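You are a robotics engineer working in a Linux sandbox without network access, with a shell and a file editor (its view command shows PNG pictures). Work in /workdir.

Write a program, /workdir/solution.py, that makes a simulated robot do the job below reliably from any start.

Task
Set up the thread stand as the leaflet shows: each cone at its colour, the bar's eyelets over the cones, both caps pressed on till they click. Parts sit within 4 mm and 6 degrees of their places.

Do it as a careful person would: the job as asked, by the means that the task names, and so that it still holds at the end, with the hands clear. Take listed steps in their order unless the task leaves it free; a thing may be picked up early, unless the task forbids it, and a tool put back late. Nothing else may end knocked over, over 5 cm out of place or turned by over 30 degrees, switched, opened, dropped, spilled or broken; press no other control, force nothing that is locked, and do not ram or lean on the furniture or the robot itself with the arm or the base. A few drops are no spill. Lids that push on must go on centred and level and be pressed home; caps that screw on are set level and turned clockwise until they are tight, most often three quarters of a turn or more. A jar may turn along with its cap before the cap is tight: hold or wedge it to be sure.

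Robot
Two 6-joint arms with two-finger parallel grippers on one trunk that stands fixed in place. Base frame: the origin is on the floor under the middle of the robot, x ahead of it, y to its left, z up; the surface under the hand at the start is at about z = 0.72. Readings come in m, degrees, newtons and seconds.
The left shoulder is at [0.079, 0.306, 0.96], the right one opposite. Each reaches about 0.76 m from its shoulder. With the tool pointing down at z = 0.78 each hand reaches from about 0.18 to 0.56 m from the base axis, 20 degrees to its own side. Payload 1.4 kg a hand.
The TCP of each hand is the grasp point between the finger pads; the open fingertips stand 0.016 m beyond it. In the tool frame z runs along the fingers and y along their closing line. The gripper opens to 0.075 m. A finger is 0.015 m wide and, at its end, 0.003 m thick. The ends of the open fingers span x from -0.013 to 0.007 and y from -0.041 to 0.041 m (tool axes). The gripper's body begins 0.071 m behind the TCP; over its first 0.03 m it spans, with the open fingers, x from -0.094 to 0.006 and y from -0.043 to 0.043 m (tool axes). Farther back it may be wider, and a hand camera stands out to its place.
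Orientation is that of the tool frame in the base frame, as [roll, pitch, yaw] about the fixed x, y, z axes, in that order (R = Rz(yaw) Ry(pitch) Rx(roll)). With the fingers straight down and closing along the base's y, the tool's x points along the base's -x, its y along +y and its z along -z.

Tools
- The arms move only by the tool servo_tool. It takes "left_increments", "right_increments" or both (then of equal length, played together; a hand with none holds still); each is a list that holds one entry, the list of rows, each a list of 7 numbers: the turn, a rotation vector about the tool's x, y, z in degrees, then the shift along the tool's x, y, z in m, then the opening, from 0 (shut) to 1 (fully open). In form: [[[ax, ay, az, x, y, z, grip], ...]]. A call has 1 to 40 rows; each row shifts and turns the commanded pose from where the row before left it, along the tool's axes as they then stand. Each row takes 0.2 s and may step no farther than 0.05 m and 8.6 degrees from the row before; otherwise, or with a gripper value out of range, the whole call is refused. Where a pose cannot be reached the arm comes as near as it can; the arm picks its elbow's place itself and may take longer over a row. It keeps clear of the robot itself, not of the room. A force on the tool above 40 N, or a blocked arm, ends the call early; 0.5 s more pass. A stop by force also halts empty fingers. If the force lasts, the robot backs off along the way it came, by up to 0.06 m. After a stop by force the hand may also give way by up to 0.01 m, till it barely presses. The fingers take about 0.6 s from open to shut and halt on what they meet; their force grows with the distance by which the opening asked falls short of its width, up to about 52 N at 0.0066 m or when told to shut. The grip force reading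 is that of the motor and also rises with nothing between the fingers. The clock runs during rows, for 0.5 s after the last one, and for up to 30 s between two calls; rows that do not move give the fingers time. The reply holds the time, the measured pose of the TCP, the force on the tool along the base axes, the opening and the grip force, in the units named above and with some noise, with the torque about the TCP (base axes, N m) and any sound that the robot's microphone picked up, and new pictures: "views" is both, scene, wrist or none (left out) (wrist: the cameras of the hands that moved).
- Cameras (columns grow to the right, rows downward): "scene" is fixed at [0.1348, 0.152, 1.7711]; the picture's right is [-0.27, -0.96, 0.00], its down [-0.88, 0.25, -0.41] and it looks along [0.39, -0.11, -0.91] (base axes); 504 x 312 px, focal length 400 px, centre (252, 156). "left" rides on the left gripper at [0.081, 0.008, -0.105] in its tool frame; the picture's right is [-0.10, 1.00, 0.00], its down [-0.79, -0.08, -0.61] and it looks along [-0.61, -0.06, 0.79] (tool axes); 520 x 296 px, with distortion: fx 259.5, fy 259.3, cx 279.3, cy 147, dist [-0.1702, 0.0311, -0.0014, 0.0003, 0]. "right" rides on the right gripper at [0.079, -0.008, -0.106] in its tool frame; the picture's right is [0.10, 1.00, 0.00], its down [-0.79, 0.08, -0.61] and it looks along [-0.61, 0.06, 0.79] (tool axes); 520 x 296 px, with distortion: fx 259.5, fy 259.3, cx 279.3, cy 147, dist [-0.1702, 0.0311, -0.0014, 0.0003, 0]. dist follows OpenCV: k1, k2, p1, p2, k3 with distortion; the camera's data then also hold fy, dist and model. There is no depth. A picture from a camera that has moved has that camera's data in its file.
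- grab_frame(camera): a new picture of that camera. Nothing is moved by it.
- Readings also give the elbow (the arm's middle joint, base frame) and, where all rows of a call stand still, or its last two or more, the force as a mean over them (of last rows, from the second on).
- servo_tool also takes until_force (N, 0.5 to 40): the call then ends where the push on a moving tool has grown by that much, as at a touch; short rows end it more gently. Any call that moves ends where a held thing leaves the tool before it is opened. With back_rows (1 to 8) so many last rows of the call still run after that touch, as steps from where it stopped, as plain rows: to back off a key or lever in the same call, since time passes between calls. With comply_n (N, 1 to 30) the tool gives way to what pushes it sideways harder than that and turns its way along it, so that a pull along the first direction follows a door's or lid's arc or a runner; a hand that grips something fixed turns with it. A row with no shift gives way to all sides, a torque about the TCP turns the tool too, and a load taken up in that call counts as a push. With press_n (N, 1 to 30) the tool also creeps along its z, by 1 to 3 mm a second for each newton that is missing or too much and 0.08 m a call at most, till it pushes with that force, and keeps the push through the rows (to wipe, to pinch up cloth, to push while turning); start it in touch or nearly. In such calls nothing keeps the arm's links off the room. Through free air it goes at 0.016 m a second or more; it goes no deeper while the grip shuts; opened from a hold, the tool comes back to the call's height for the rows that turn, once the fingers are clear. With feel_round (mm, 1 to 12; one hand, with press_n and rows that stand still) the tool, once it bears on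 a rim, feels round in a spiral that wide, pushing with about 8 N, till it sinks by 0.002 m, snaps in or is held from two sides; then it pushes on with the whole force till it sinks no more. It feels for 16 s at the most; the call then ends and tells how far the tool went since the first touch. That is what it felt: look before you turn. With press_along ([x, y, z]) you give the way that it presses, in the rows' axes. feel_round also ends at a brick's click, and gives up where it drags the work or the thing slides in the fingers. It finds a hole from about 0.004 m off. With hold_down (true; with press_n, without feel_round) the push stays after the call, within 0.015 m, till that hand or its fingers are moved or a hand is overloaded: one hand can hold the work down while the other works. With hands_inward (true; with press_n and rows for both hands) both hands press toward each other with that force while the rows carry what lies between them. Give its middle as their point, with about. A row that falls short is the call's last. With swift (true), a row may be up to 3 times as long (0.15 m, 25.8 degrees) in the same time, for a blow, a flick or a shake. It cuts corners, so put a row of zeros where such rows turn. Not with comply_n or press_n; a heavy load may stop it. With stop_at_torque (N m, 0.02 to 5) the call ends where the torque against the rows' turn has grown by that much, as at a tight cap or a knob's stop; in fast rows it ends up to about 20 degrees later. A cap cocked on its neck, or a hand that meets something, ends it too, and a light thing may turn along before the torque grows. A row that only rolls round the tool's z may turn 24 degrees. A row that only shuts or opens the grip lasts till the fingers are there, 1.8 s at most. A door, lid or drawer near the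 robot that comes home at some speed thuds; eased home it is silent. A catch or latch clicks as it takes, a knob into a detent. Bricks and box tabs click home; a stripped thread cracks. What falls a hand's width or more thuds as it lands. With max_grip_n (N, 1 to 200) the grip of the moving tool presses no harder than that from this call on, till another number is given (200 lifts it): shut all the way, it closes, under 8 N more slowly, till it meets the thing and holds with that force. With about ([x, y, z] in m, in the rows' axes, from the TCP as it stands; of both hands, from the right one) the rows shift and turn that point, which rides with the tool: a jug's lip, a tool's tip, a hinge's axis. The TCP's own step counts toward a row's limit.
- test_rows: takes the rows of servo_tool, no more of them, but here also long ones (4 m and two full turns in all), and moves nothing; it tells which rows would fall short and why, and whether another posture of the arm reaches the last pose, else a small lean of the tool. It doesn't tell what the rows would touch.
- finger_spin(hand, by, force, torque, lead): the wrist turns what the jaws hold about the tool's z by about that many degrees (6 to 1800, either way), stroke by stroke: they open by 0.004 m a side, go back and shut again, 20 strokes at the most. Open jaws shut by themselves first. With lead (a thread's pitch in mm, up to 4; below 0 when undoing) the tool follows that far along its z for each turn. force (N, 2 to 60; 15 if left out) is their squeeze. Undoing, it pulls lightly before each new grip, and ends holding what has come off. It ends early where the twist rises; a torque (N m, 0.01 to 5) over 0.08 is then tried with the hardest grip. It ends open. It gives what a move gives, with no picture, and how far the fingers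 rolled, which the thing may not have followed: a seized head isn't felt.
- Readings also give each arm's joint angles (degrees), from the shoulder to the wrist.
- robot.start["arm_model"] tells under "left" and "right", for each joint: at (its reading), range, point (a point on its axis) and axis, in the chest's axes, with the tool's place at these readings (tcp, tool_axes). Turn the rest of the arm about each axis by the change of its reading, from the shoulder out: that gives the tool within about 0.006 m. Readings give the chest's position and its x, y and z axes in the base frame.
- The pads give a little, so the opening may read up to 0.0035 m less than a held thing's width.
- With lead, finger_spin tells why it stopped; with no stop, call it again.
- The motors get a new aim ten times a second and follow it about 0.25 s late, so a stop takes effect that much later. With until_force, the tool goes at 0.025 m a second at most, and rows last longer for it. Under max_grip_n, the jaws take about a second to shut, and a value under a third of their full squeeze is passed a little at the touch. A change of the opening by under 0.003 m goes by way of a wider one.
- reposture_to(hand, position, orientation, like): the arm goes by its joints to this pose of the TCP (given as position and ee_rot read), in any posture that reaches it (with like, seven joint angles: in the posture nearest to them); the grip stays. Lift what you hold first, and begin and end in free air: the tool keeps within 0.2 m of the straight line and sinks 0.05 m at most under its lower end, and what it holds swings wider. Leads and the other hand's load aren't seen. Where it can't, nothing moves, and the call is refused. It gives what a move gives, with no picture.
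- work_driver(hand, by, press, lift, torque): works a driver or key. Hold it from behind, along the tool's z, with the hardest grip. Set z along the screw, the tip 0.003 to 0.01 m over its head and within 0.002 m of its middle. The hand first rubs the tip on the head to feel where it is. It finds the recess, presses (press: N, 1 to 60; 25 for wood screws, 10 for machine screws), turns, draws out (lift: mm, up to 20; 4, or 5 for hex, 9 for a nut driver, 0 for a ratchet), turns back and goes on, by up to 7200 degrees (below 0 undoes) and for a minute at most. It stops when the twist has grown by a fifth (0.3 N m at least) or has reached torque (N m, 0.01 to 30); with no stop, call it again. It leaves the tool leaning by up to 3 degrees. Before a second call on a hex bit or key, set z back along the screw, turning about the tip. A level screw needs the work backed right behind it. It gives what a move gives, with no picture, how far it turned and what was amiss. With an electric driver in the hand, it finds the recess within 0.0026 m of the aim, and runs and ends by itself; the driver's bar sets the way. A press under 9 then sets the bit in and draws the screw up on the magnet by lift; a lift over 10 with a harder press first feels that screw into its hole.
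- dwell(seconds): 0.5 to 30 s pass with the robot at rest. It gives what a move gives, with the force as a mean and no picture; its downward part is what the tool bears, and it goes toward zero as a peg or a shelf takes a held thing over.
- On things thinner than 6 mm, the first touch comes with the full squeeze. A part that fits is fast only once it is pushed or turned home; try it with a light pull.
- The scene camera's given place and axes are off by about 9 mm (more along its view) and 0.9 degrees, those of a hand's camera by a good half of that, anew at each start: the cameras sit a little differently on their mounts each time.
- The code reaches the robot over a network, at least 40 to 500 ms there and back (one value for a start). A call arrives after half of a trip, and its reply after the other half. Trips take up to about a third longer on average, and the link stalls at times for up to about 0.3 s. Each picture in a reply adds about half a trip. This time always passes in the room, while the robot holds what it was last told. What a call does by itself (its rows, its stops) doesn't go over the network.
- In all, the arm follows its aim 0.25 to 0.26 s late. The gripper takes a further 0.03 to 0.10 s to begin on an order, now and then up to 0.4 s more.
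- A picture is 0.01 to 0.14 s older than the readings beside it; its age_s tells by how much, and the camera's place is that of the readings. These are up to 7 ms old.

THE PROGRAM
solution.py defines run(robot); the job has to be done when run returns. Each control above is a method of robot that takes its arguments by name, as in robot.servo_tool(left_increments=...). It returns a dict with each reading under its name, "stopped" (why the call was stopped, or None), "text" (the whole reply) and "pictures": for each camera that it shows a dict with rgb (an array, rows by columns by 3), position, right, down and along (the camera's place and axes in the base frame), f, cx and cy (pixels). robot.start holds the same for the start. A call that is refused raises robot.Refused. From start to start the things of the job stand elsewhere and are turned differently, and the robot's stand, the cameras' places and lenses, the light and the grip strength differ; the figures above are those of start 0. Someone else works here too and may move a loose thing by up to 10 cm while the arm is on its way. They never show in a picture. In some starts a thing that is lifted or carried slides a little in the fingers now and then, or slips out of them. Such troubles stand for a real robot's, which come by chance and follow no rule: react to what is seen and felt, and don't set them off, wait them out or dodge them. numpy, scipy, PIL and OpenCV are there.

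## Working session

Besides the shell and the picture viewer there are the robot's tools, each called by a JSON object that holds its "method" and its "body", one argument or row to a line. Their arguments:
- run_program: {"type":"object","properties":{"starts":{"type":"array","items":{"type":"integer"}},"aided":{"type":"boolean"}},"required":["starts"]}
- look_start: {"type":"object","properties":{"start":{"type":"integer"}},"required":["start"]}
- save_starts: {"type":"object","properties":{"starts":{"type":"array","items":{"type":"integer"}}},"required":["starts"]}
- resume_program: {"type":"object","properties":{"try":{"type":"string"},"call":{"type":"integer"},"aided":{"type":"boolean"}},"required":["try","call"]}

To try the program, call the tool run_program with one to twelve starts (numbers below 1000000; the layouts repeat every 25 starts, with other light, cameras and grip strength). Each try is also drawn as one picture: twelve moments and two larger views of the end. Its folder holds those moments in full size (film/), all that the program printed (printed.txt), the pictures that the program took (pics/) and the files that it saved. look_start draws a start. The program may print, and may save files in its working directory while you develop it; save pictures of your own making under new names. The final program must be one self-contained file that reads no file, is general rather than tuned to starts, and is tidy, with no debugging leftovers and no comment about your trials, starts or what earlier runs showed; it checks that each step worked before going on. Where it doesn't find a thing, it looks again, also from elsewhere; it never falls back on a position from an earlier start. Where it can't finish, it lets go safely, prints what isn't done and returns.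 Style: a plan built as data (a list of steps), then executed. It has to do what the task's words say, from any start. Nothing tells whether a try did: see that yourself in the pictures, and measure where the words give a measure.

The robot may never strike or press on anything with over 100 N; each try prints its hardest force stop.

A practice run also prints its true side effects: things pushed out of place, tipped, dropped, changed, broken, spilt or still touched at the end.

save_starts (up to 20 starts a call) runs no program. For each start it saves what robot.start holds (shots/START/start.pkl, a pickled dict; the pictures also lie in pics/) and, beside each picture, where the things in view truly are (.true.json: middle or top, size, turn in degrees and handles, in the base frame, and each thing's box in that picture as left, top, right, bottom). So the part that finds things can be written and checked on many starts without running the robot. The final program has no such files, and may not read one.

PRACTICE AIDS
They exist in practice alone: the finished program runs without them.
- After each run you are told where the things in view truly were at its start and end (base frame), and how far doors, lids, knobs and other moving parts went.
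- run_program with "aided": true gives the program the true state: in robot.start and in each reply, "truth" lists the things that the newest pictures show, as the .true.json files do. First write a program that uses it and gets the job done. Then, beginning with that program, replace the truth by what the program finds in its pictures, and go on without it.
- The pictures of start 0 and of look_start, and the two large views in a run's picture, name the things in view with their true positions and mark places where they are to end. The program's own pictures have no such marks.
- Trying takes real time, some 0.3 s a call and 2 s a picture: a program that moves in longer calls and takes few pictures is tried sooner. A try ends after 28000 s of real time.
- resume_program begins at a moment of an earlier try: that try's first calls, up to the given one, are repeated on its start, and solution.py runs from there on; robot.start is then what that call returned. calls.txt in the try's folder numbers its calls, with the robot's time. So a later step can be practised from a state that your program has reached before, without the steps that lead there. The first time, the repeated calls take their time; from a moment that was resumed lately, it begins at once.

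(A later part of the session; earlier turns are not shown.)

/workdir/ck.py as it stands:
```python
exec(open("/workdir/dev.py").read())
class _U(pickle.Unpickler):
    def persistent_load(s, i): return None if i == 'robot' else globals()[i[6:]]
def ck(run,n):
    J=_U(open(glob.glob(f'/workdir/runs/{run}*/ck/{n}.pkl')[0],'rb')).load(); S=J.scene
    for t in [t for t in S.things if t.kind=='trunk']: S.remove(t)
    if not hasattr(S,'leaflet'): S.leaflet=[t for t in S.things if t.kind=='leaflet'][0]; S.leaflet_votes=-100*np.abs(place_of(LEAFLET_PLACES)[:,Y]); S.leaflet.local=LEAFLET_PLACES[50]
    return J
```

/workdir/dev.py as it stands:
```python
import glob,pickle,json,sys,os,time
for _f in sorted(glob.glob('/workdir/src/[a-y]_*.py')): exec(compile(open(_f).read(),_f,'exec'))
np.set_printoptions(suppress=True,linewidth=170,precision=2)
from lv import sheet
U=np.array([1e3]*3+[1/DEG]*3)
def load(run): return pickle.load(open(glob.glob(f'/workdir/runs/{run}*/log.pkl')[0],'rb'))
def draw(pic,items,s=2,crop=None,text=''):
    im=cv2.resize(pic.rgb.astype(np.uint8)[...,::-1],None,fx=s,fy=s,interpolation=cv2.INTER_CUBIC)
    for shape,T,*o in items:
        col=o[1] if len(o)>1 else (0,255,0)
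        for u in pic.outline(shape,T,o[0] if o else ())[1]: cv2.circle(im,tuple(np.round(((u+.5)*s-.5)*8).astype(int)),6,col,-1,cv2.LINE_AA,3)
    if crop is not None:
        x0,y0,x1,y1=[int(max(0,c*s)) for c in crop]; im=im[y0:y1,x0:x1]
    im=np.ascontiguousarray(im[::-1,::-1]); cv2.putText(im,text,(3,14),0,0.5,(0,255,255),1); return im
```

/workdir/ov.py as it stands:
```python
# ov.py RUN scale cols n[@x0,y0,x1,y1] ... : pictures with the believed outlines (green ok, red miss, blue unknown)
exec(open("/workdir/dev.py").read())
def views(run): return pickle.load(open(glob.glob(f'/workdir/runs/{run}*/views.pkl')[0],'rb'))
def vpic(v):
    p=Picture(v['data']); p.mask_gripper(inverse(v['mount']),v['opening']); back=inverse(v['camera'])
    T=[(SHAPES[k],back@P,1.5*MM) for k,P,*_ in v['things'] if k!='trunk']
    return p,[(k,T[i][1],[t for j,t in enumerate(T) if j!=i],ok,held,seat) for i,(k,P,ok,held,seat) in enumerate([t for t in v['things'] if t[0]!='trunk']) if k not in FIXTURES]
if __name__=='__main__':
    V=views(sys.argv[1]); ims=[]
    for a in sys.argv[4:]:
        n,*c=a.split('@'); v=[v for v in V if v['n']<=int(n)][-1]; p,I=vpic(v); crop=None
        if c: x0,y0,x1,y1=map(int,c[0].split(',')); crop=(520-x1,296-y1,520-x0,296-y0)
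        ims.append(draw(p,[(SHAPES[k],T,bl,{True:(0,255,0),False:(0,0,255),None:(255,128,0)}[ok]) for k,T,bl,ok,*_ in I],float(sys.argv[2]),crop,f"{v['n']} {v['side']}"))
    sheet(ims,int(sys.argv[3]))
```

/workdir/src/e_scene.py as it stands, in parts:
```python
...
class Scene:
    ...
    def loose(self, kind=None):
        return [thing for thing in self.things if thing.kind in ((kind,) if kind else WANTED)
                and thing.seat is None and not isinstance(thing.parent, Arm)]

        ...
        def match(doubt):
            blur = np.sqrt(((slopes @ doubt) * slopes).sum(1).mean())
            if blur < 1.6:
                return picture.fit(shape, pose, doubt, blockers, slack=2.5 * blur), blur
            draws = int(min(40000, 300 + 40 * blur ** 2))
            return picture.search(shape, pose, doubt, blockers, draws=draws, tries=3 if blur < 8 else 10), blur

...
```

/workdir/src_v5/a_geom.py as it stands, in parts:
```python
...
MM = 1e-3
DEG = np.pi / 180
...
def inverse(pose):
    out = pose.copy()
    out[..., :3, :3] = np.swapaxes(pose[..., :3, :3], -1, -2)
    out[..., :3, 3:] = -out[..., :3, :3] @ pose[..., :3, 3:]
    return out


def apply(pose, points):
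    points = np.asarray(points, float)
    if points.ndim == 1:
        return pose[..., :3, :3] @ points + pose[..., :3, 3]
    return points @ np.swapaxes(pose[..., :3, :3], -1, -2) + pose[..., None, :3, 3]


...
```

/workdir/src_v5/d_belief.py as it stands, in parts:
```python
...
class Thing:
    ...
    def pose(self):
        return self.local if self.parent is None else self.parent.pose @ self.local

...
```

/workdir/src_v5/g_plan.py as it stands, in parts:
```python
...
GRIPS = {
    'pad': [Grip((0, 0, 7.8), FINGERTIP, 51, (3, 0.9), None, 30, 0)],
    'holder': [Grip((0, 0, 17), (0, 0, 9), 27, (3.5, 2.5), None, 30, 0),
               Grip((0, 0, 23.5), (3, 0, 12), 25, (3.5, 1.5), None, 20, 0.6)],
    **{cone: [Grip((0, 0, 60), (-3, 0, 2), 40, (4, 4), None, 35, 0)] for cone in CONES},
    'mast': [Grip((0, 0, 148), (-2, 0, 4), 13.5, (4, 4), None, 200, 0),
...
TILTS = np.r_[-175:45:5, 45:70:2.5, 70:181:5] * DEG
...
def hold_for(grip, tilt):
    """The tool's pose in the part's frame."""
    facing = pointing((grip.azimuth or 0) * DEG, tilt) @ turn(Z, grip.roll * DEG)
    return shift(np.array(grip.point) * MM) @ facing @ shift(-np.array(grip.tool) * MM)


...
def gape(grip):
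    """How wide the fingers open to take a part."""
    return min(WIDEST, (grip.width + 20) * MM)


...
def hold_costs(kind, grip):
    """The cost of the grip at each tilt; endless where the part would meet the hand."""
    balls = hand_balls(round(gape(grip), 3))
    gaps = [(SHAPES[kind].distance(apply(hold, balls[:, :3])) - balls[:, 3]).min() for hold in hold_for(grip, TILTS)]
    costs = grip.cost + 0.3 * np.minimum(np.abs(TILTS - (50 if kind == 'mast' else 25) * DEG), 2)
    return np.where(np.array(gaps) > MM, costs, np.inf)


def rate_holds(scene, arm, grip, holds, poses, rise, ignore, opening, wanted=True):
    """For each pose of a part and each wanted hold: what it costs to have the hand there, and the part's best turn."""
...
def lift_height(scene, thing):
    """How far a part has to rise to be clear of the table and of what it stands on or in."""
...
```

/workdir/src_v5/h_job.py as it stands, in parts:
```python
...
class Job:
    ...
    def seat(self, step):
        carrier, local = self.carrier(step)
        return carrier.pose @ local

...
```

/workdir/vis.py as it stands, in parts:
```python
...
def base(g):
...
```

```bash
cat /tmp/bash_jobs.1000/0ce324fc7f6c/stdout | tail -30
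```

```text
    sheet(ims,int(sys.argv[3]))
0 ['cap'] 
1 ['cap'] 
2 ['cap'] 
3 ['cap'] 
4 ['cap'] 
5 ['cap'] 
6 ['cap'] 
7 ['cap'] 
8 ['cap'] 
9 ['cap'] holder3R c1.99 drag
10 ['cap'] 
11 ['cap'] 
12 ['cap'] 
13 ['cap'] bar0R c0.95 g0
14 ['cap'] 
15 ['cap'] bar0R c0.95 g0
16 ['cap'] bar0R c0.95 g0
17 ['cap'] 
18 ['cap'] 
19 ['cap'] pad3 c1.25 g0; bar0R c1.01 g0
20 ['cap'] 
21 ['cap'] 
22 ['cap'] 
23 ['cap'] 
24 ['cap'] bar0R c0.93 g1

real	10m19.639s
user	19m54.262s
sys	0m27.318s
```

```bash
cd /workdir && ls runs | tr '\n' ' ' | cut -c1-1500; echo; ls runs/018_start4/ck runs/018_start1/ck | tr '\n' ' '; echo; grep -v "^[0-9]* \(aim\|held\|grasp\|engage\|lower\|opening\|seated\|view\)" runs/018_start4/out.txt | tail -40 | cut -c1-220
```

```text
002_start1 004_start14 005_start14 005_start39 006_start14 007_start14 008_start0 009_start13 009_start19 009_start4 009_start7 009_start8 009_start9 010_start25 011_start25 012_start25 013_start25 014_start26 014_start29 015_start26 016_start27 016_start38 017_start30 017_start32 017_start33 017_start44 018_start1 018_start4 019_start29 019_start31 019_start34 019_start35 019_start36 019_start37 019_start40 019_start41 020_start34 021_start34 022_start34 023_start34 024_start28 024_start42 024_start43 024_start45 024_start46 024_start47 024_start48 024_start49 024_start50 024_start59 024_start63 024_start66 

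runs/018_start1/ck: 103.pkl 115.pkl 125.pkl 136.pkl 140.pkl 15.pkl 153.pkl 162.pkl 167.pkl 177.pkl 18.pkl 187.pkl 198.pkl 201.pkl 204.pkl 208.pkl 214.pkl 22.pkl 31.pkl 38.pkl 48.pkl 63.pkl  runs/018_start4/ck: 107.pkl 117.pkl 129.pkl 140.pkl 144.pkl 15.pkl 18.pkl 27.pkl 32.pkl 46.pkl 57.pkl 69.pkl 82.pkl 93.pkl 
30 look at [ 0.56 -0.1   0.74] right 0 [ 0.42 -0.16  0.96]
31 look at [ 0.55 -0.18  0.72] right -30 [ 0.45 -0.17  0.87]
32 found True [(array([ 0.68, -0.26,  0.72]), np.float64(0.038176694516617274), np.int64(12)), (array([ 0.37, -0.18,  0.72]), np.float64(0.01923571295954778), np.int64(4)), (array([ 0.36, -0.28,  0.72]), np.float64(0.003
32 CHECKPOINT t=99 real=133
32 == ('pad', 0) direct right (0, 0, 7.8) cost 0.49 tilt 40 [ 0.55 -0.18  0.72] lean 0
46 CHECKPOINT t=143 real=198
46 == ('pad', 1) direct right (0, 0, 7.8) cost 0.24 tilt 25 [ 0.37 -0.18  0.72] lean 0
57 CHECKPOINT t=179 real=250
57 == ('pad', 2) direct right (0, 0, 7.8) cost 0.21 tilt 15 [ 0.36 -0.28  0.72] lean 0
69 CHECKPOINT t=217 real=307
69 == ('pad', 3) direct right (0, 0, 7.8) cost 0.34 tilt 35 [ 0.68 -0.26  0.72] lean 0
82 CHECKPOINT t=261 real=366
82 == ('holder', 0) direct right (0, 0, 17) cost 0.23 tilt 40 [ 0.51 -0.24  0.72] lean 0
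91 FORCED DROP holder [0.51 0.12 0.82]
91 mishap in fit: the held thing left the tool
91 MISHAP the held thing left the tool
93 CHECKPOINT t=292 real=405
93 seek holder [0.51 0.12 0.83]
97 look at [0.51 0.12 0.74] left 0 [0.37 0.17 0.96]
98 look at [0.54 0.12 0.74] left -30 [0.46 0.19 0.89]
99 look at [0.54 0.12 0.74] left 40 [0.44 0.11 0.89]
101 look at [ 0.57 -0.23  0.73] right -30 [ 0.47 -0.21  0.88]
102 look at [ 0.57 -0.23  0.73] right 40 [ 0.49 -0.3   0.88]
104 look at [0.54 0.12 0.75] left -30 [0.46 0.19 0.89]
106 look at [ 0.36 -0.33  0.74] right -30 [ 0.27 -0.28  0.89]
107 look at [ 0.36 -0.33  0.74] right 40 [ 0.27 -0.37  0.89]
107 found True [(array([ 0.58, -0.25,  0.73]), np.float64(0.03633384858383913), np.int64(30)), (array([ 0.52, -0.35,  0.73]), np.float64(0.08187014083950839), np.int64(20)), (array([ 0.36, -0.35,  0.73]), np.float64(0.07
107 CHECKPOINT t=352 real=476
107 == ('holder', 0) direct right (0, 0, 17) cost 0.37 tilt 40 [ 0.58 -0.25  0.72] lean 0
117 CHECKPOINT t=383 real=522
117 == ('holder', 1) direct right (0, 0, 17) cost 0.04 tilt 25 [ 0.36 -0.35  0.72] lean 0
129 CHECKPOINT t=424 real=581
129 == ('holder', 2) direct right (0, 0, 17) cost 0.02 tilt 25 [ 0.52 -0.35  0.72] lean 0
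140 CHECKPOINT t=461 real=632
140 seek holder [0.54 0.12 0.75]
142 look at [0.54 0.12 0.74] left 0 [0.39 0.17 0.96]
143 look at [0.54 0.12 0.75] left -30 [0.46 0.19 0.89]
144 found True [(array([0.54, 0.12, 0.75]), np.float64(91.73881660208033), np.int64(2))]
144 CHECKPOINT t=485 real=662
144 END real=667
```

```bash
cd /workdir && cat > t40.py <<'E'
import re,glob,sys
for f in sorted(glob.glob('runs/0*/out.txt')):
    if int(f[5:8])<int(sys.argv[1]): continue
    cur=''; n=0
    L=open(f).read().split('\n')
    for i,l in enumerate(L):
        if ' == ' in l: cur=l.split('==')[1][:24]; n=0
        m=re.match(r'(\d+) held (\w+) \[(.*)\]',l)
        if m:
            n+=1
            v=[float(x) for x in m.group(3).split()]
            if n==1 and (max(map(abs,v[:3]))>2.5 or max(map(abs,v[3:]))>3): print(f[5:-8],cur,l[:80])
        if 'left the tool' in l and 'STOPPED' in l: print(f[5:-8],cur,l[:80])
E
python t40.py 14; grep -n -B8 -A8 "left the tool" runs/014_start29/out.txt | cut -c1-200 | head -40
```

```text
014_start26  ('pad', 0) True right ( 15 held True [-4.22 -0.    1.16 -1.02 -0.56  0.07]
014_start26  ('holder', 0) True righ 62 held True [-3.45 -0.03  0.85 -1.08 -0.11  0.43]
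014_start26  ('holder', 2) True righ 85 held True [-3.83  0.11  0.69 -0.21 -0.77  0.18]
014_start26  ('holder', 3) True righ 98 held True [-5.03 -0.09  1.94  0.38 -0.27 -0.26]
014_start26  ('bar', 0) True right ( 178 held True [-2.61 -0.07  0.18 -0.27 -0.08  0.04]
014_start29  ('pad', 1) True right ( 28 held True [-5.34 -0.46  0.99 -0.78 -0.36 -0.36]
014_start29  ('pad', 2) True right ( 38 held True [-2.85 -0.31  0.35 -1.19 -0.    0.24]
014_start29  ('holder', 2) True righ 85 held True [-3.01 -0.    0.2  -0.14 -0.51 -0.07]
014_start29  ('cone', 3) True left ( 112 held True [-8.12  0.03 -3.69  0.   -0.41 -0.33]
014_start29  ('cone', 1) True left ( 133 held True [-3.69  0.31  0.95  0.4   0.27 -0.45]
014_start29  ('cone', 0) True left ( 143 held True [-3.94  0.63  0.45  1.35 -0.76 -0.86]
014_start29  ('mast', 1) True left ( 163 held True [-4.09 -0.05  1.69  0.32 -0.47 -0.18]
014_start29  ('bar', 0) True right ( 174 STOPPED stopped in row 10 (right hand): the held thing left the tool; the co
016_start38  ('pad', 3) direct right 78 held True [ 2.33  0.22  1.9  -3.89 -2.37  0.11]
017_start32  ('pad', 0) direct right 20 held True [ 1.4   0.17  3.41  2.46  0.23 -0.06]
018_start1  ('pad', 3) direct right 120 held True [-0.71  0.05 -0.25  1.82 -3.62 -0.  ]
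018_start4  ('pad', 1) direct right 51 held True [ 1.06  0.43  0.88  3.68  1.23 -0.01]
018_start4  ('pad', 2) direct right 62 held True [ 1.07 -0.2   0.48 -3.11  0.09  0.  ]
019_start36  ('pad', 0) direct right 20 held True [ 4.9  -0.04  2.09 -2.12 -0.06 -0.06]
024_start28  ('pad', 3) direct right 65 held True [ 1.12 -0.58  1.09 -3.54 -0.46 -0.01]
024_start43  ('holder', 2) direct ri 88 held True [ 0.84  0.83  0.78  3.37  0.59 -0.01]
024_start46  ('holder', 1) direct ri 76 held True [-0.62  1.48  0.14  4.44  0.42  0.01]
024_start59  ('pad', 0) direct left  20 held True [0.28 0.46 2.35 4.76 1.18 0.01]
024_start59  ('pad', 3) direct right 99 held True [ 0.8   0.38  0.94  3.47 -1.03 -0.03]
024_start66  ('pad', 0) direct right 24 held True [ 1.    0.46  0.67  3.39  0.02 -0.04]
180-165 held True [-4.29 -0.06  1.88  0.27  0.15 -0.12]
181-165 engage [ 1.84 -1.83 -9.17]
182-166 lower [ 2.21 -1.08  2.27]
183-168 seated True [-0.04 -0.22 -0.06 -0.07  0.01  0.  ]
184-168 CHECKPOINT t=563 real=818
185-168 == ('bar', 0) True right (-31, -37.5, 7.6) score 2.64 tilt 35 [ 0.42 -0.01  0.72] az 6 0
186-171 grasp off [-0.68 -0.12  0.01]
187-172 opening 1.7
188:174 STOPPED stopped in row 10 (right hand): the held thing left the tool; the commanded pose is now the measured one
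189-Traceback (most recent call last):
190-  File "solution.py", line 1866, in run
191-    job.work()
192-    ~~~~~~~~^^
193-  File "solution.py", line 1806, in work
194-    self.advance(steps)
195-    ~~~~~~~~~~~~^^^^^^^
196-  File "solution.py", line 1796, in advance
197-    self.fit(choice.arm, step, choice.put)
198-    ~~~~~~~~^^^^^^^^^^^^^^^^^^^^^^^^^^^^^^
199-  File "solution.py", line 1749, in fit
200-    mover.travel(arm, raised(put, entry(step) + 0.018) @ inverse(thing.local))
201-    ~~~~~~~~~~~~^^^^^^^^^^^^^^^^^^^^^^^^^^^^^^^^^^^^^^^^^^^^^^^^^^^^^^^^^^^^^^
202-  File "solution.py", line 1306, in travel
203-    raise Mishap(stopped)
204:<run_path>.Mishap: stopped in row 10 (right hand): the held thing left the tool; the commanded pose is now the measured one
205-174 END real=839
```

```bash
cd /workdir && grep -h "== ('bar'" runs/01[5-9]*/out.txt runs/02*/out.txt | cut -c1-170; grep -l "(-31" runs/*/out.txt
```

```text
174 == ('bar', 0) direct left (-31, 37.5, 7.6) cost 0.66 tilt 30 [0.42 0.01 0.72] lean 0
253 == ('bar', 0) ('relay', array([0.44, 0.31, 0.72]), np.float64(0.0)) left (0, 0, 8.5) cost 0.96 tilt 25 [0.4  0.02 0.72] lean 0
262 == ('bar', 0) direct left (-31, 37.5, 7.6) cost 0.55 tilt 35 [0.44 0.31 0.72] lean 0
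174 == ('bar', 0) direct left (0, 0, 8.5) cost 0.08 tilt 40 [0.37 0.01 0.72] lean 0
193 == ('bar', 0) direct left (-31, 37.5, 7.6) cost 0.55 tilt 25 [0.41 0.04 0.72] lean 0
170 == ('bar', 0) direct right (0, 0, 8.5) cost 0.11 tilt 45 [ 0.36 -0.12  0.72] lean 0
165 == ('bar', 0) ('relay', array([0.51, 0.23, 0.72]), np.float64(0.0)) left (0, 0, 8.5) cost 1.01 tilt 25 [0.4  0.02 0.72] lean 0
174 == ('bar', 0) direct left (-31, 37.5, 7.6) cost 0.61 tilt 45 [0.51 0.23 0.72] lean 0
177 == ('bar', 0) direct right (-31, -37.5, 7.6) cost 0.66 tilt 35 [ 0.42 -0.    0.72] lean 0
185 == ('bar', 0) direct right (-31, -37.5, 7.6) cost 0.56 tilt 30 [ 0.4  -0.03  0.72] lean 0
186 == ('bar', 0) direct right (0, 0, 8.5) cost 0.14 tilt 45 [0.37 0.03 0.72] lean 0
173 == ('bar', 0) direct right (-31, -37.5, 7.6) cost 0.61 tilt 30 [ 0.4  -0.02  0.72] lean 0
181 == ('bar', 0) direct left (-31, 37.5, 7.6) cost 0.65 tilt 30 [0.4  0.   0.72] lean 0
198 == ('bar', 0) ('relay', array([0.47, 0.27, 0.72]), np.float64(0.0)) left (0, 0, 8.5) cost 0.96 tilt 25 [0.36 0.02 0.72] lean 0
207 == ('bar', 0) direct left (-31, 37.5, 7.6) cost 0.53 tilt 30 [0.47 0.27 0.72] lean 0
227 == ('bar', 0) direct left (-31, 37.5, 7.6) cost 0.55 tilt 35 [0.47 0.06 0.72] lean 0
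185 == ('bar', 0) direct right (0, 0, 8.5) cost 0.12 tilt 45 [0.36 0.01 0.72] lean 0
176 == ('bar', 0) direct left (-31, 37.5, 7.6) cost 0.53 tilt 30 [0.42 0.03 0.72] lean 0
177 == ('bar', 0) direct left (-31, 37.5, 7.6) cost 0.55 tilt 30 [0.42 0.03 0.72] lean 0
186 == ('bar', 0) direct left (-31, 37.5, 7.6) cost 0.55 tilt 30 [0.42 0.02 0.72] lean 0
170 == ('bar', 0) direct left (-31, 37.5, 7.6) cost 0.58 tilt 30 [0.4  0.02 0.72] lean 0
168 == ('bar', 0) direct left (0, 0, 8.5) cost 0.11 tilt 45 [0.37 0.01 0.72] lean 0
175 == ('bar', 0) direct left (0, 0, 8.5) cost 0.12 tilt 48 [ 0.38 -0.    0.72] lean 0
183 == ('bar', 0) ('relay', array([ 0.37, -0.35,  0.72]), np.float64(0.0)) right (0, 0, 8.5) cost 0.91 tilt 25 [ 0.36 -0.04  0.72] lean 0
193 == ('bar', 0) direct right (-31, -37.5, 7.6) cost 0.50 tilt 25 [ 0.38 -0.35  0.72] lean 0
177 == ('bar', 0) direct left (-31, 37.5, 7.6) cost 0.53 tilt 30 [0.4  0.1  0.72] lean 0
246 == ('bar', 0) direct left (-31, 37.5, 7.6) cost 0.55 tilt 35 [0.46 0.06 0.72] lean 0
206 == ('bar', 0) ('relay', array([0.45, 0.31, 0.72]), np.float64(0.0)) left (0, 0, 8.5) cost 0.96 tilt 25 [0.4  0.02 0.72] lean 0
218 == ('bar', 0) direct left (-31, 37.5, 7.6) cost 0.56 tilt 35 [0.44 0.32 0.72] lean 0
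188 == ('bar', 0) ('relay', array([0.46, 0.25, 0.72]), np.float64(0.0)) left (0, 0, 8.5) cost 0.97 tilt 25 [0.34 0.04 0.72] lean 0
197 == ('bar', 0) direct left (-31, 37.5, 7.6) cost 0.53 tilt 30 [0.46 0.25 0.72] lean 0
runs/013_start25/out.txt
runs/014_start29/out.txt
runs/016_start27/out.txt
runs/016_start38/out.txt
runs/017_start32/out.txt
runs/017_start44/out.txt
runs/019_start29/out.txt
runs/019_start31/out.txt
runs/019_start36/out.txt
runs/019_start37/out.txt
runs/019_start40/out.txt
runs/023_start34/out.txt
runs/024_start42/out.txt
runs/024_start43/out.txt
runs/024_start45/out.txt
runs/024_start46/out.txt
runs/024_start49/out.txt
runs/024_start50/out.txt
runs/024_start59/out.txt
runs/024_start63/out.txt
runs/024_start66/out.txt
```

```bash
cd /workdir && for f in $(grep -l "(-31" runs/*/out.txt); do echo -n "${f:5:12} "; grep -A12 "(-31" $f | grep "grasp off\|opening\|held" | head -4 | sed 's/strain.*//' | tr '\n' ' ' | tr -s ' ' | cut -c1-200; echo; done
```

```text
013_start25/ 443 grasp off [ 1.51 1.69 -0.31] 444 grasp off [ 0.07 -1.38 2.96] 445 grasp off [ 3.36 -2.65 2.39] 446 grasp off [-0.49 0.02 -0.78] 

014_start29/ 171 grasp off [-0.68 -0.12 0.01] 172 opening 1.7 174 STOPPED stopped in row 10 (right hand): the held thing left the tool; the commanded pose is now the measured one 

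016_start27/ 176 grasp off [ 0.36 -0.2 0.08] 177 opening 1.7 179 held True [ 0.45 -0.12 -0.27 0.31 -0.66 -0.04] 182 held True [ 0.06 -0. -0.17 0.06 0.05 -0.05] 

016_start38/ 264 grasp off [2.04 0.7 0.43] 265 opening 1.6 267 held True [ 0.87 0.26 -0.4 0.81 -0.57 0.45] 269 held True [ 0.05 0.01 -0.15 0.08 0.15 -0.01] 

017_start32/ 195 grasp off [-0.19 -0.26 0.57] 196 opening 1.2999999999999998 198 held True [ 0.4 -0.1 -0.41 0.22 -0.28 -0.22] 200 held True [ 0.07 -0.04 0.31 -0.24 -0.32 0.01] 

017_start44/ 176 grasp off [-0.26 -1.02 0.76] 177 opening 1.5 179 held True [-0.01 0.22 -0.64 0.9 -0.39 0.15] 182 held True [ 0.04 0.04 -0.17 0.12 0.11 0.08] 

019_start29/ 180 grasp off [1.95 0.35 1.36] 181 grasp off [0.27 1.13 0.67] 182 opening 1.4 184 held True [ 0.34 0.14 -0.13 -0.22 -0.2 0.19] 

019_start31/ 188 grasp off [3.91 3.56 0.24] 189 grasp off [-0.3 0.31 -0.12] 190 opening 1.5 192 held True [ 0.43 -0.01 -0.01 0.13 -0.43 -0.01] 

019_start36/ 176 grasp off [3.88 2. 1.12] 177 grasp off [-0.93 0.19 0.18] 178 opening 1.6 180 held True [ 0.65 -0.18 -0.23 -0.25 -0.58 -0.36] 

019_start37/ 183 grasp off [ 1.31 -1.7 0.17] 184 opening 1.1 186 held True [ 0.28 -0.04 -0.15 0.25 -0.51 0.24] 192 held True [-0.02 -0.03 -0.14 0.09 0.08 0. ] 

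019_start40/ 209 grasp off [-3.32 -0.94 -0.08] 210 grasp off [4.05 0.21 1.41] 211 grasp off [3.6 0.81 0.63] 212 grasp off [ 1.37 -0.16 0.65] 

023_start34/ 229 grasp off [ 0.48 -1.5 0.28] 230 opening 1.2999999999999998 232 held True [ 0.5 -0.1 -0.33 0.39 -0.49 -0.23] 234 held True [ 0.06 0. -0.11 0.08 -0.02 -0.01] 

024_start42/ 178 grasp off [ 2.01 -0.31 -0.01] 179 opening 1.2999999999999998 181 held True [ 0.61 0.01 -0.76 1.13 -0.98 0.02] 183 held True [ 0.13 0.05 -0.3 0.16 0.05 -0.01] 

024_start43/ 179 grasp off [-0.57 -2.16 1. ] 180 grasp off [-1.16 -0.42 -0.21] 181 opening 1.2999999999999998 183 held True [ 0.29 -0.32 -0.23 0.28 -0.5 -0.45] 

024_start45/ 188 grasp off [ 1.64 -1.13 0.57] 189 opening 1.5 191 held True [ 0.57 -0.01 -0.14 0.27 -0.73 0.18] 193 held True [ 0.06 0.01 -0.13 0.08 -0.05 -0.01] 

024_start46/ 172 grasp off [ 3.13 -1. 0.59] 173 grasp off [-1.06 0.45 -0.3 ] 174 opening 1.7 176 held True [ 0.48 0.02 -0.17 0.41 -0.8 0.11] 

024_start49/ 195 grasp off [ 1.76 -0.69 -0.55] 196 opening 1.7 198 held True [ 0.93 -0.13 -0.42 -0.49 -0.41 0.02] 201 held True [ 0.07 0.01 -0.12 -0.06 0.02 -0.03] 

024_start50/ 179 grasp off [1.98 1.25 0.79] 180 opening 1.6 182 held True [ 0.4 0.15 -1.04 0.87 -0.52 0.18] 184 held True [ 0.12 -0.02 -0.33 0.16 0.11 -0.03] 

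024_start59/ 248 grasp off [-0.01 3.71 0.08] 249 grasp off [0.04 1.02 0.11] 250 opening 1.5 252 held True [ 0.8 0.1 -0.16 0.74 -1.03 0.02] 

024_start63/ 220 grasp off [5.34 0.36 0.81] 221 grasp off [-2.9 -0.25 -0.04] 222 opening 1.4 224 held True [ 1.11 0.28 -0.17 0.52 -0.74 0.45] 

024_start66/ 199 grasp off [1.36 0.37 0.96] 200 opening 1.6 202 held True [ 0.06 0.31 -0.7 0.88 -0.38 0.27] 204 held True [ 0.23 0.39 -1.68 2.5 -0.08 0.13] 
```

```bash
cd /workdir && cat > t41.py <<'E'
exec(open("/workdir/ck.py").read())
J=ck(sys.argv[1],int(sys.argv[2])); S=J.scene
for t in S.things: print(t.kind, apply(inverse(S.base.pose),t.middle)/MM, (inverse(S.base.pose)@t.pose)[:3,2], t.seat and t.seat[:2], t.sightings)
print(S.base.pose[:3,3])
kind=sys.argv[3]
for t in S.loose(kind):
  for arm in S.arms:
    for grip in GRIPS[kind]:
      for op in (gape(grip),(grip.width+10)*MM,(grip.width+6)*MM):
        holds=hold_for(grip,TILTS)
        c,p=rate_holds(S,arm,grip,holds,t.pose[None],lift_height(S,t),[t],op,np.isfinite(hold_costs(kind,grip)))
        k=c[0].argmin(); print(arm.side,grip.point,op,'%.2f'%c[0,k],TILTS[k]/DEG,np.isfinite(c).sum())
E
python t41.py 018_start4 144 holder; python ov.py 018_start4 2 1 143
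```

```text
base [14.4  0.  40.8] [-0. -0.  1.] None 64
leaflet [277.83   0.    67.07] [-0.87 -0.    0.5 ] None 0
walls [-100.    0.  250.] [-0. -0.  1.] None 0
pad [  -0.54 -112.01   17.63] [-0.  0.  1.] ('pad', 3) 36
pad [-0.98 36.96 17.48] [-0. -0.  1.] ('pad', 1) 31
holder [ -0.24 112.38  36.43] [0.02 0.01 1.  ] ('holder', 0) 43
holder [ -0.34 -37.34  36.61] [ 0.01 -0.01  1.  ] ('holder', 2) 33
white cone [-130.45  226.18   46.94] [ 0. -0.  1.] None 13
bar [-108.72  -24.79    5.92] [-0.  0.  1.] None 28
cap [  31.15 -414.43    7.77] [0. 0. 1.] None 24
cap [ -42.9  -201.52    7.82] [ 0. -0.  1.] None 27
brown cone [-41.15 304.29  46.81] [-0.  0.  1.] None 27
pad [ -0.6  -37.93  17.45] [ 0. -0.  1.] ('pad', 2) 25
holder [-0.4  37.76 36.71] [0.01 0.   1.  ] ('holder', 1) 21
blue cone [-11.78 225.03  46.94] [-0.  0.  1.] None 33
red cone [  2.94 374.31  46.81] [0. 0. 1.] None 21
rack [100.82 306.55  17.34] [-0.  0.  1.] None 28
mast [ 99.1  270.77  96.4 ] [-0.  0.  1.] None 21
mast [102.71 342.63  96.23] [0. 0. 1.] None 21
pad [ -0.15 112.74  17.42] [-0. -0.  1.] ('pad', 0) 32
holder [ 38.69 103.24  26.45] [ 0.34  0.94 -0.03] None 2
[0.5  0.02 0.72]
right (0, 0, 17) 0.047 inf -175.0 0
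right (0, 0, 17) 0.037 inf -175.0 0
right (0, 0, 17) 0.033 inf -175.0 0
right (0, 0, 23.5) 0.045 inf -175.0 0
right (0, 0, 23.5) 0.035 inf -175.0 0
right (0, 0, 23.5) 0.031 inf -175.0 0
left (0, 0, 17) 0.047 inf -175.0 0
left (0, 0, 17) 0.037 inf -175.0 0
left (0, 0, 17) 0.033 inf -175.0 0
left (0, 0, 23.5) 0.045 2.37 90.0 4
left (0, 0, 23.5) 0.035 1.36 85.0 12
left (0, 0, 23.5) 0.031 1.36 85.0 18
```

View /workdir/v/a.png

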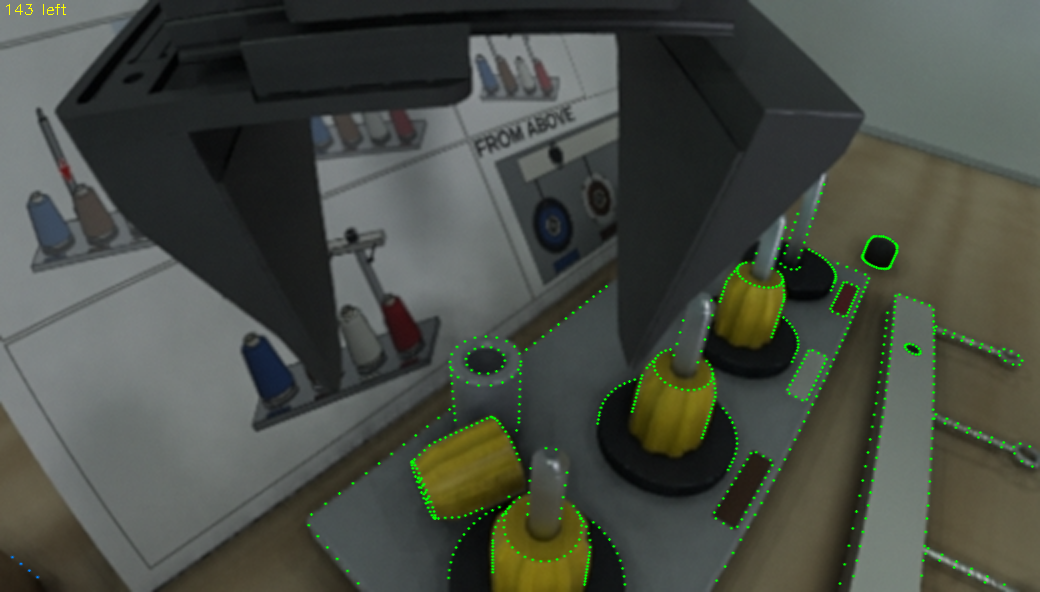

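```bash
cd /workdir && for f in t31 t32 t33 t28 t29; do echo "--- $f"; cat $f.py | cut -c1-260; done; cat sub.py; grep -v "^[0-9]* \(aim\|held\|grasp\|engage\|lower\|opening\|seated\|view\)" runs/018_start1/out.txt | tail -42 | cut -c1-200
```

```text
--- t31
exec(open("/workdir/syn.py").read().split("if __name__=='__main__':\n    for s in (map")[0])
J=synth(9); S=J.scene; arm=S.arms[0]; t=max(S.loose('holder'),key=lambda t:t.pose[0,3]); print(place_of(t.pose),place_of(arm.root))
P=t.pose@turn(Z,bearing(place_of(t.pose)-place_of(arm.root)))
for g in GRIPS['holder'][1:]+[Grip((-3,0,24),(3,0,12),25,(3.5,1.5),None,20,.6),Grip((-4,0,25),(3,0,12),25,(3.5,1.5),None,20,.6)]:
  print(g)
  for tilt in (52.5,55,57.5,60):
    tool=P@hold_for(g,tilt*DEG); q,room=arm.joints_for(np.array([tool,raised(tool,0.015),raised(tool,0.03),backed_off(tool)]))
    b=hand_balls(round(gape(g),3)); print(tilt,q[:,2]/DEG,room/DEG,S.clearance(arm,q,gape(g),[t],alone=True)/MM,over_table(apply(tool,b[:,:3]),b[:,3]).min()/MM)
--- t32
exec(open("/workdir/ck.py").read())
J=ck('019_start34',133); S=J.scene
S.leaflet=[t for t in S.things if t.kind=='leaflet'][0]; S.leaflet.local=LEAFLET_PLACES[62]
m,step=J.choose(J.open_steps(PLAN[1])); print(m.cost,m.grip)
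if m.thing: print(np.arccos(-m.hold[2,2])/DEG,place_of(m.pick),place_of(m.spot),m.arm.joints_for(m.pick@m.hold)[0]/DEG)
--- t33
exec(open("/workdir/ck.py").read())
J=ck('019_start34',133); arm=J.scene.arms[0]; L=load('022_start34'); T=forward(arm.command)[6]
for i,(n,k,r) in enumerate(L[1:12]):
    if 'right_increments' not in k: continue
    for row in k['right_increments'][0]: T=T@from_twist(np.r_[row[3:6],np.radians(row[:3])])
    q=arm.joints_in(r); print(134+i,'cmd',backward(T)/DEG,'q',q/DEG,'pos off',(place_of(forward(q)[6])-place_of(T))/MM,r['right_wrist_force'],[l for l in r['text'].split('\n') if not l.startswith(('left_','right_','chest','time'))][:3])
--- t28
exec(open("/workdir/ck.py").read())
J=ck('019_start34',133); S=J.scene
for t in S.things: print(t.kind,place_of(t.pose),t.seat and t.seat[:2])
--- t29
exec(open("/workdir/syn.py").read().split("if __name__=='__main__':\n    for s in (map")[0])
import collections
im=np.full((760,2*980,3),255,np.uint8); COL={'pad':(0,0,0),'holder':(0,180,220),'cone':(0,0,255),'cap':(200,0,200),'bar':(0,160,0),'rack':(255,0,0)}
def px(p,k): return (int(490+k*980-p[1]*900),int((380-p[0]*900) if k==0 else (860-p[0]*900)))
gaps=collections.defaultdict(list)
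for s in range(25):
    J=synth(s); S=J.scene; back=inverse(S.base.pose)
    for t in S.loose():
        k=t.kind.split()[-1]
        if k=='mast': continue
        for j,T in enumerate((back,np.eye(4))):
            p=apply(T,t.middle); cv2.circle(im,px(p,j),4,COL[k],-1)
            if k in('bar','rack'): cv2.line(im,px(apply(T@t.pose,(0,-.06,0)),j),px(apply(T@t.pose,(0,.06,0)),j),COL[k],1)
        kids=[o for o in S.things if o.parent is t]
        pts=apply(t.pose,t.shape.skin); pts=pts[pts[:,2]<TABLE+0.04]
        gaps[k].append(round(S.distance(pts,[t]+kids+[o for o in S.things if o.kind in FIXTURES]).min()*1000))
        gaps[k+' wall'].append(round(S.distance(pts,[o for o in S.things if o.kind!='walls'],0.2).min()*1000))
        gaps[k+' leaf'].append(round(S.distance(pts,[o for o in S.things if o.kind!='leaflet'],0.2).min()*1000))
    cv2.rectangle(im,px((-.042,-.15),0),px((.071,.15),0),(99,99,99)); cv2.rectangle(im,px(TABLE_TOP[0],0),px(TABLE_TOP[1],0),(99,99,99))
for k,v in gaps.items(): print(k,sorted(v)[:12])
cv2.imwrite('v/a.png',cv2.resize(im,None,fx=.75,fy=.75,interpolation=cv2.INTER_AREA)); print(collections.Counter(tuple(np.round(BASES[s][:2],2)) for s in range(25)))
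def sub(f,a,b):
    s=open('/workdir/src/'+f).read(); assert s.count(a)==1,(f,a,s.count(a)); open('/workdir/src/'+f,'w').write(s.replace(a,b))
153 CHECKPOINT t=551 real=803
153 == ('holder', 0) direct right (0, 0, 17) cost 0.13 tilt 25 [ 0.49 -0.38  0.72] lean 0
160 FORCED DROP holder [ 0.53 -0.09  0.79]
160 mishap in fit: the held thing left the tool
160 MISHAP the held thing left the tool
162 CHECKPOINT t=578 real=834
162 seek holder [ 0.53 -0.09  0.8 ]
165 look at [ 0.53 -0.09  0.74] right 0 [ 0.39 -0.15  0.96]
166 look at [ 0.54 -0.17  0.74] right -30 [ 0.44 -0.16  0.89]
167 look at [ 0.54 -0.17  0.74] right 40 [ 0.45 -0.21  0.89]
167 found True [(array([ 0.49, -0.23,  0.73]), np.float64(0.03734697992925856), np.int64(29)), (array([ 0.65, -0.38,  0.73]), np.float64(0.089700596877469), np.int64(18)), (array([ 0.61, -0.31,  0.73]
167 CHECKPOINT t=594 real=856
167 == ('holder', 0) direct right (0, 0, 17) cost 0.14 tilt 25 [ 0.49 -0.23  0.72] lean 0
177 CHECKPOINT t=628 real=904
177 == ('holder', 1) direct right (0, 0, 17) cost 0.03 tilt 25 [ 0.61 -0.31  0.72] lean 0
187 CHECKPOINT t=665 real=958
187 == ('holder', 2) direct right (0, 0, 17) cost 0.04 tilt 30 [ 0.65 -0.38  0.72] lean 0
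198 CHECKPOINT t=707 real=1017
198 == ('holder', 3) ('relay', array([ 0.38, -0.25,  0.73]), np.float64(91.7)) right (0, 0, 17) cost 2.52 tilt 85 [ 0.53 -0.17  0.74] lean 69
201 MISHAP the fingers did not get round the holder
201 CHECKPOINT t=727 real=1046
201 == ('holder', 3) ('relay', array([ 0.38, -0.25,  0.73]), np.float64(91.7)) right (0, 0, 17) cost 3.48 tilt 115 [ 0.53 -0.17  0.74] lean 68
203    misses [('holder', 0.7, 51, 6.1, -1), ('holder', 0.69, 51, 18.1, -1), ('holder', 0.7, 51, 6.1, 0.73)]
204 MISHAP the holder is not where it was
204 CHECKPOINT t=744 real=1071
204 seek holder [ 0.54 -0.17  0.74]
205 look at [ 0.54 -0.17  0.74] right 0 [ 0.39 -0.21  0.96]
206 look at [ 0.54 -0.17  0.74] right 60 [ 0.45 -0.3   0.96]
207 look at [ 0.54 -0.17  0.74] right -30 [ 0.44 -0.18  0.89]
208 look at [ 0.54 -0.17  0.74] right 40 [ 0.44 -0.25  0.87]
208 found True [(array([ 0.55, -0.17,  0.74]), np.float64(74.58697787403368), np.int64(2))]
208 CHECKPOINT t=764 real=1096
208 seek holder [ 0.55 -0.17  0.74]
209 look at [ 0.55 -0.17  0.74] right 0 [ 0.4  -0.21  0.96]
210 look at [ 0.55 -0.17  0.74] right -30 [ 0.42 -0.16  0.87]
211 look at [ 0.55 -0.17  0.74] right 40 [ 0.43 -0.23  0.87]
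212 look at [ 0.55 -0.17  0.74] right 60 [ 0.46 -0.3   0.96]
213 look at [ 0.54 -0.17  0.74] right -30 [ 0.44 -0.18  0.89]
214 look at [ 0.54 -0.17  0.74] right 40 [ 0.44 -0.25  0.87]
214 found True [(array([ 0.55, -0.17,  0.74]), np.float64(75.99189128895078), np.int64(2))]
214 CHECKPOINT t=796 real=1142
215 END real=1157
```

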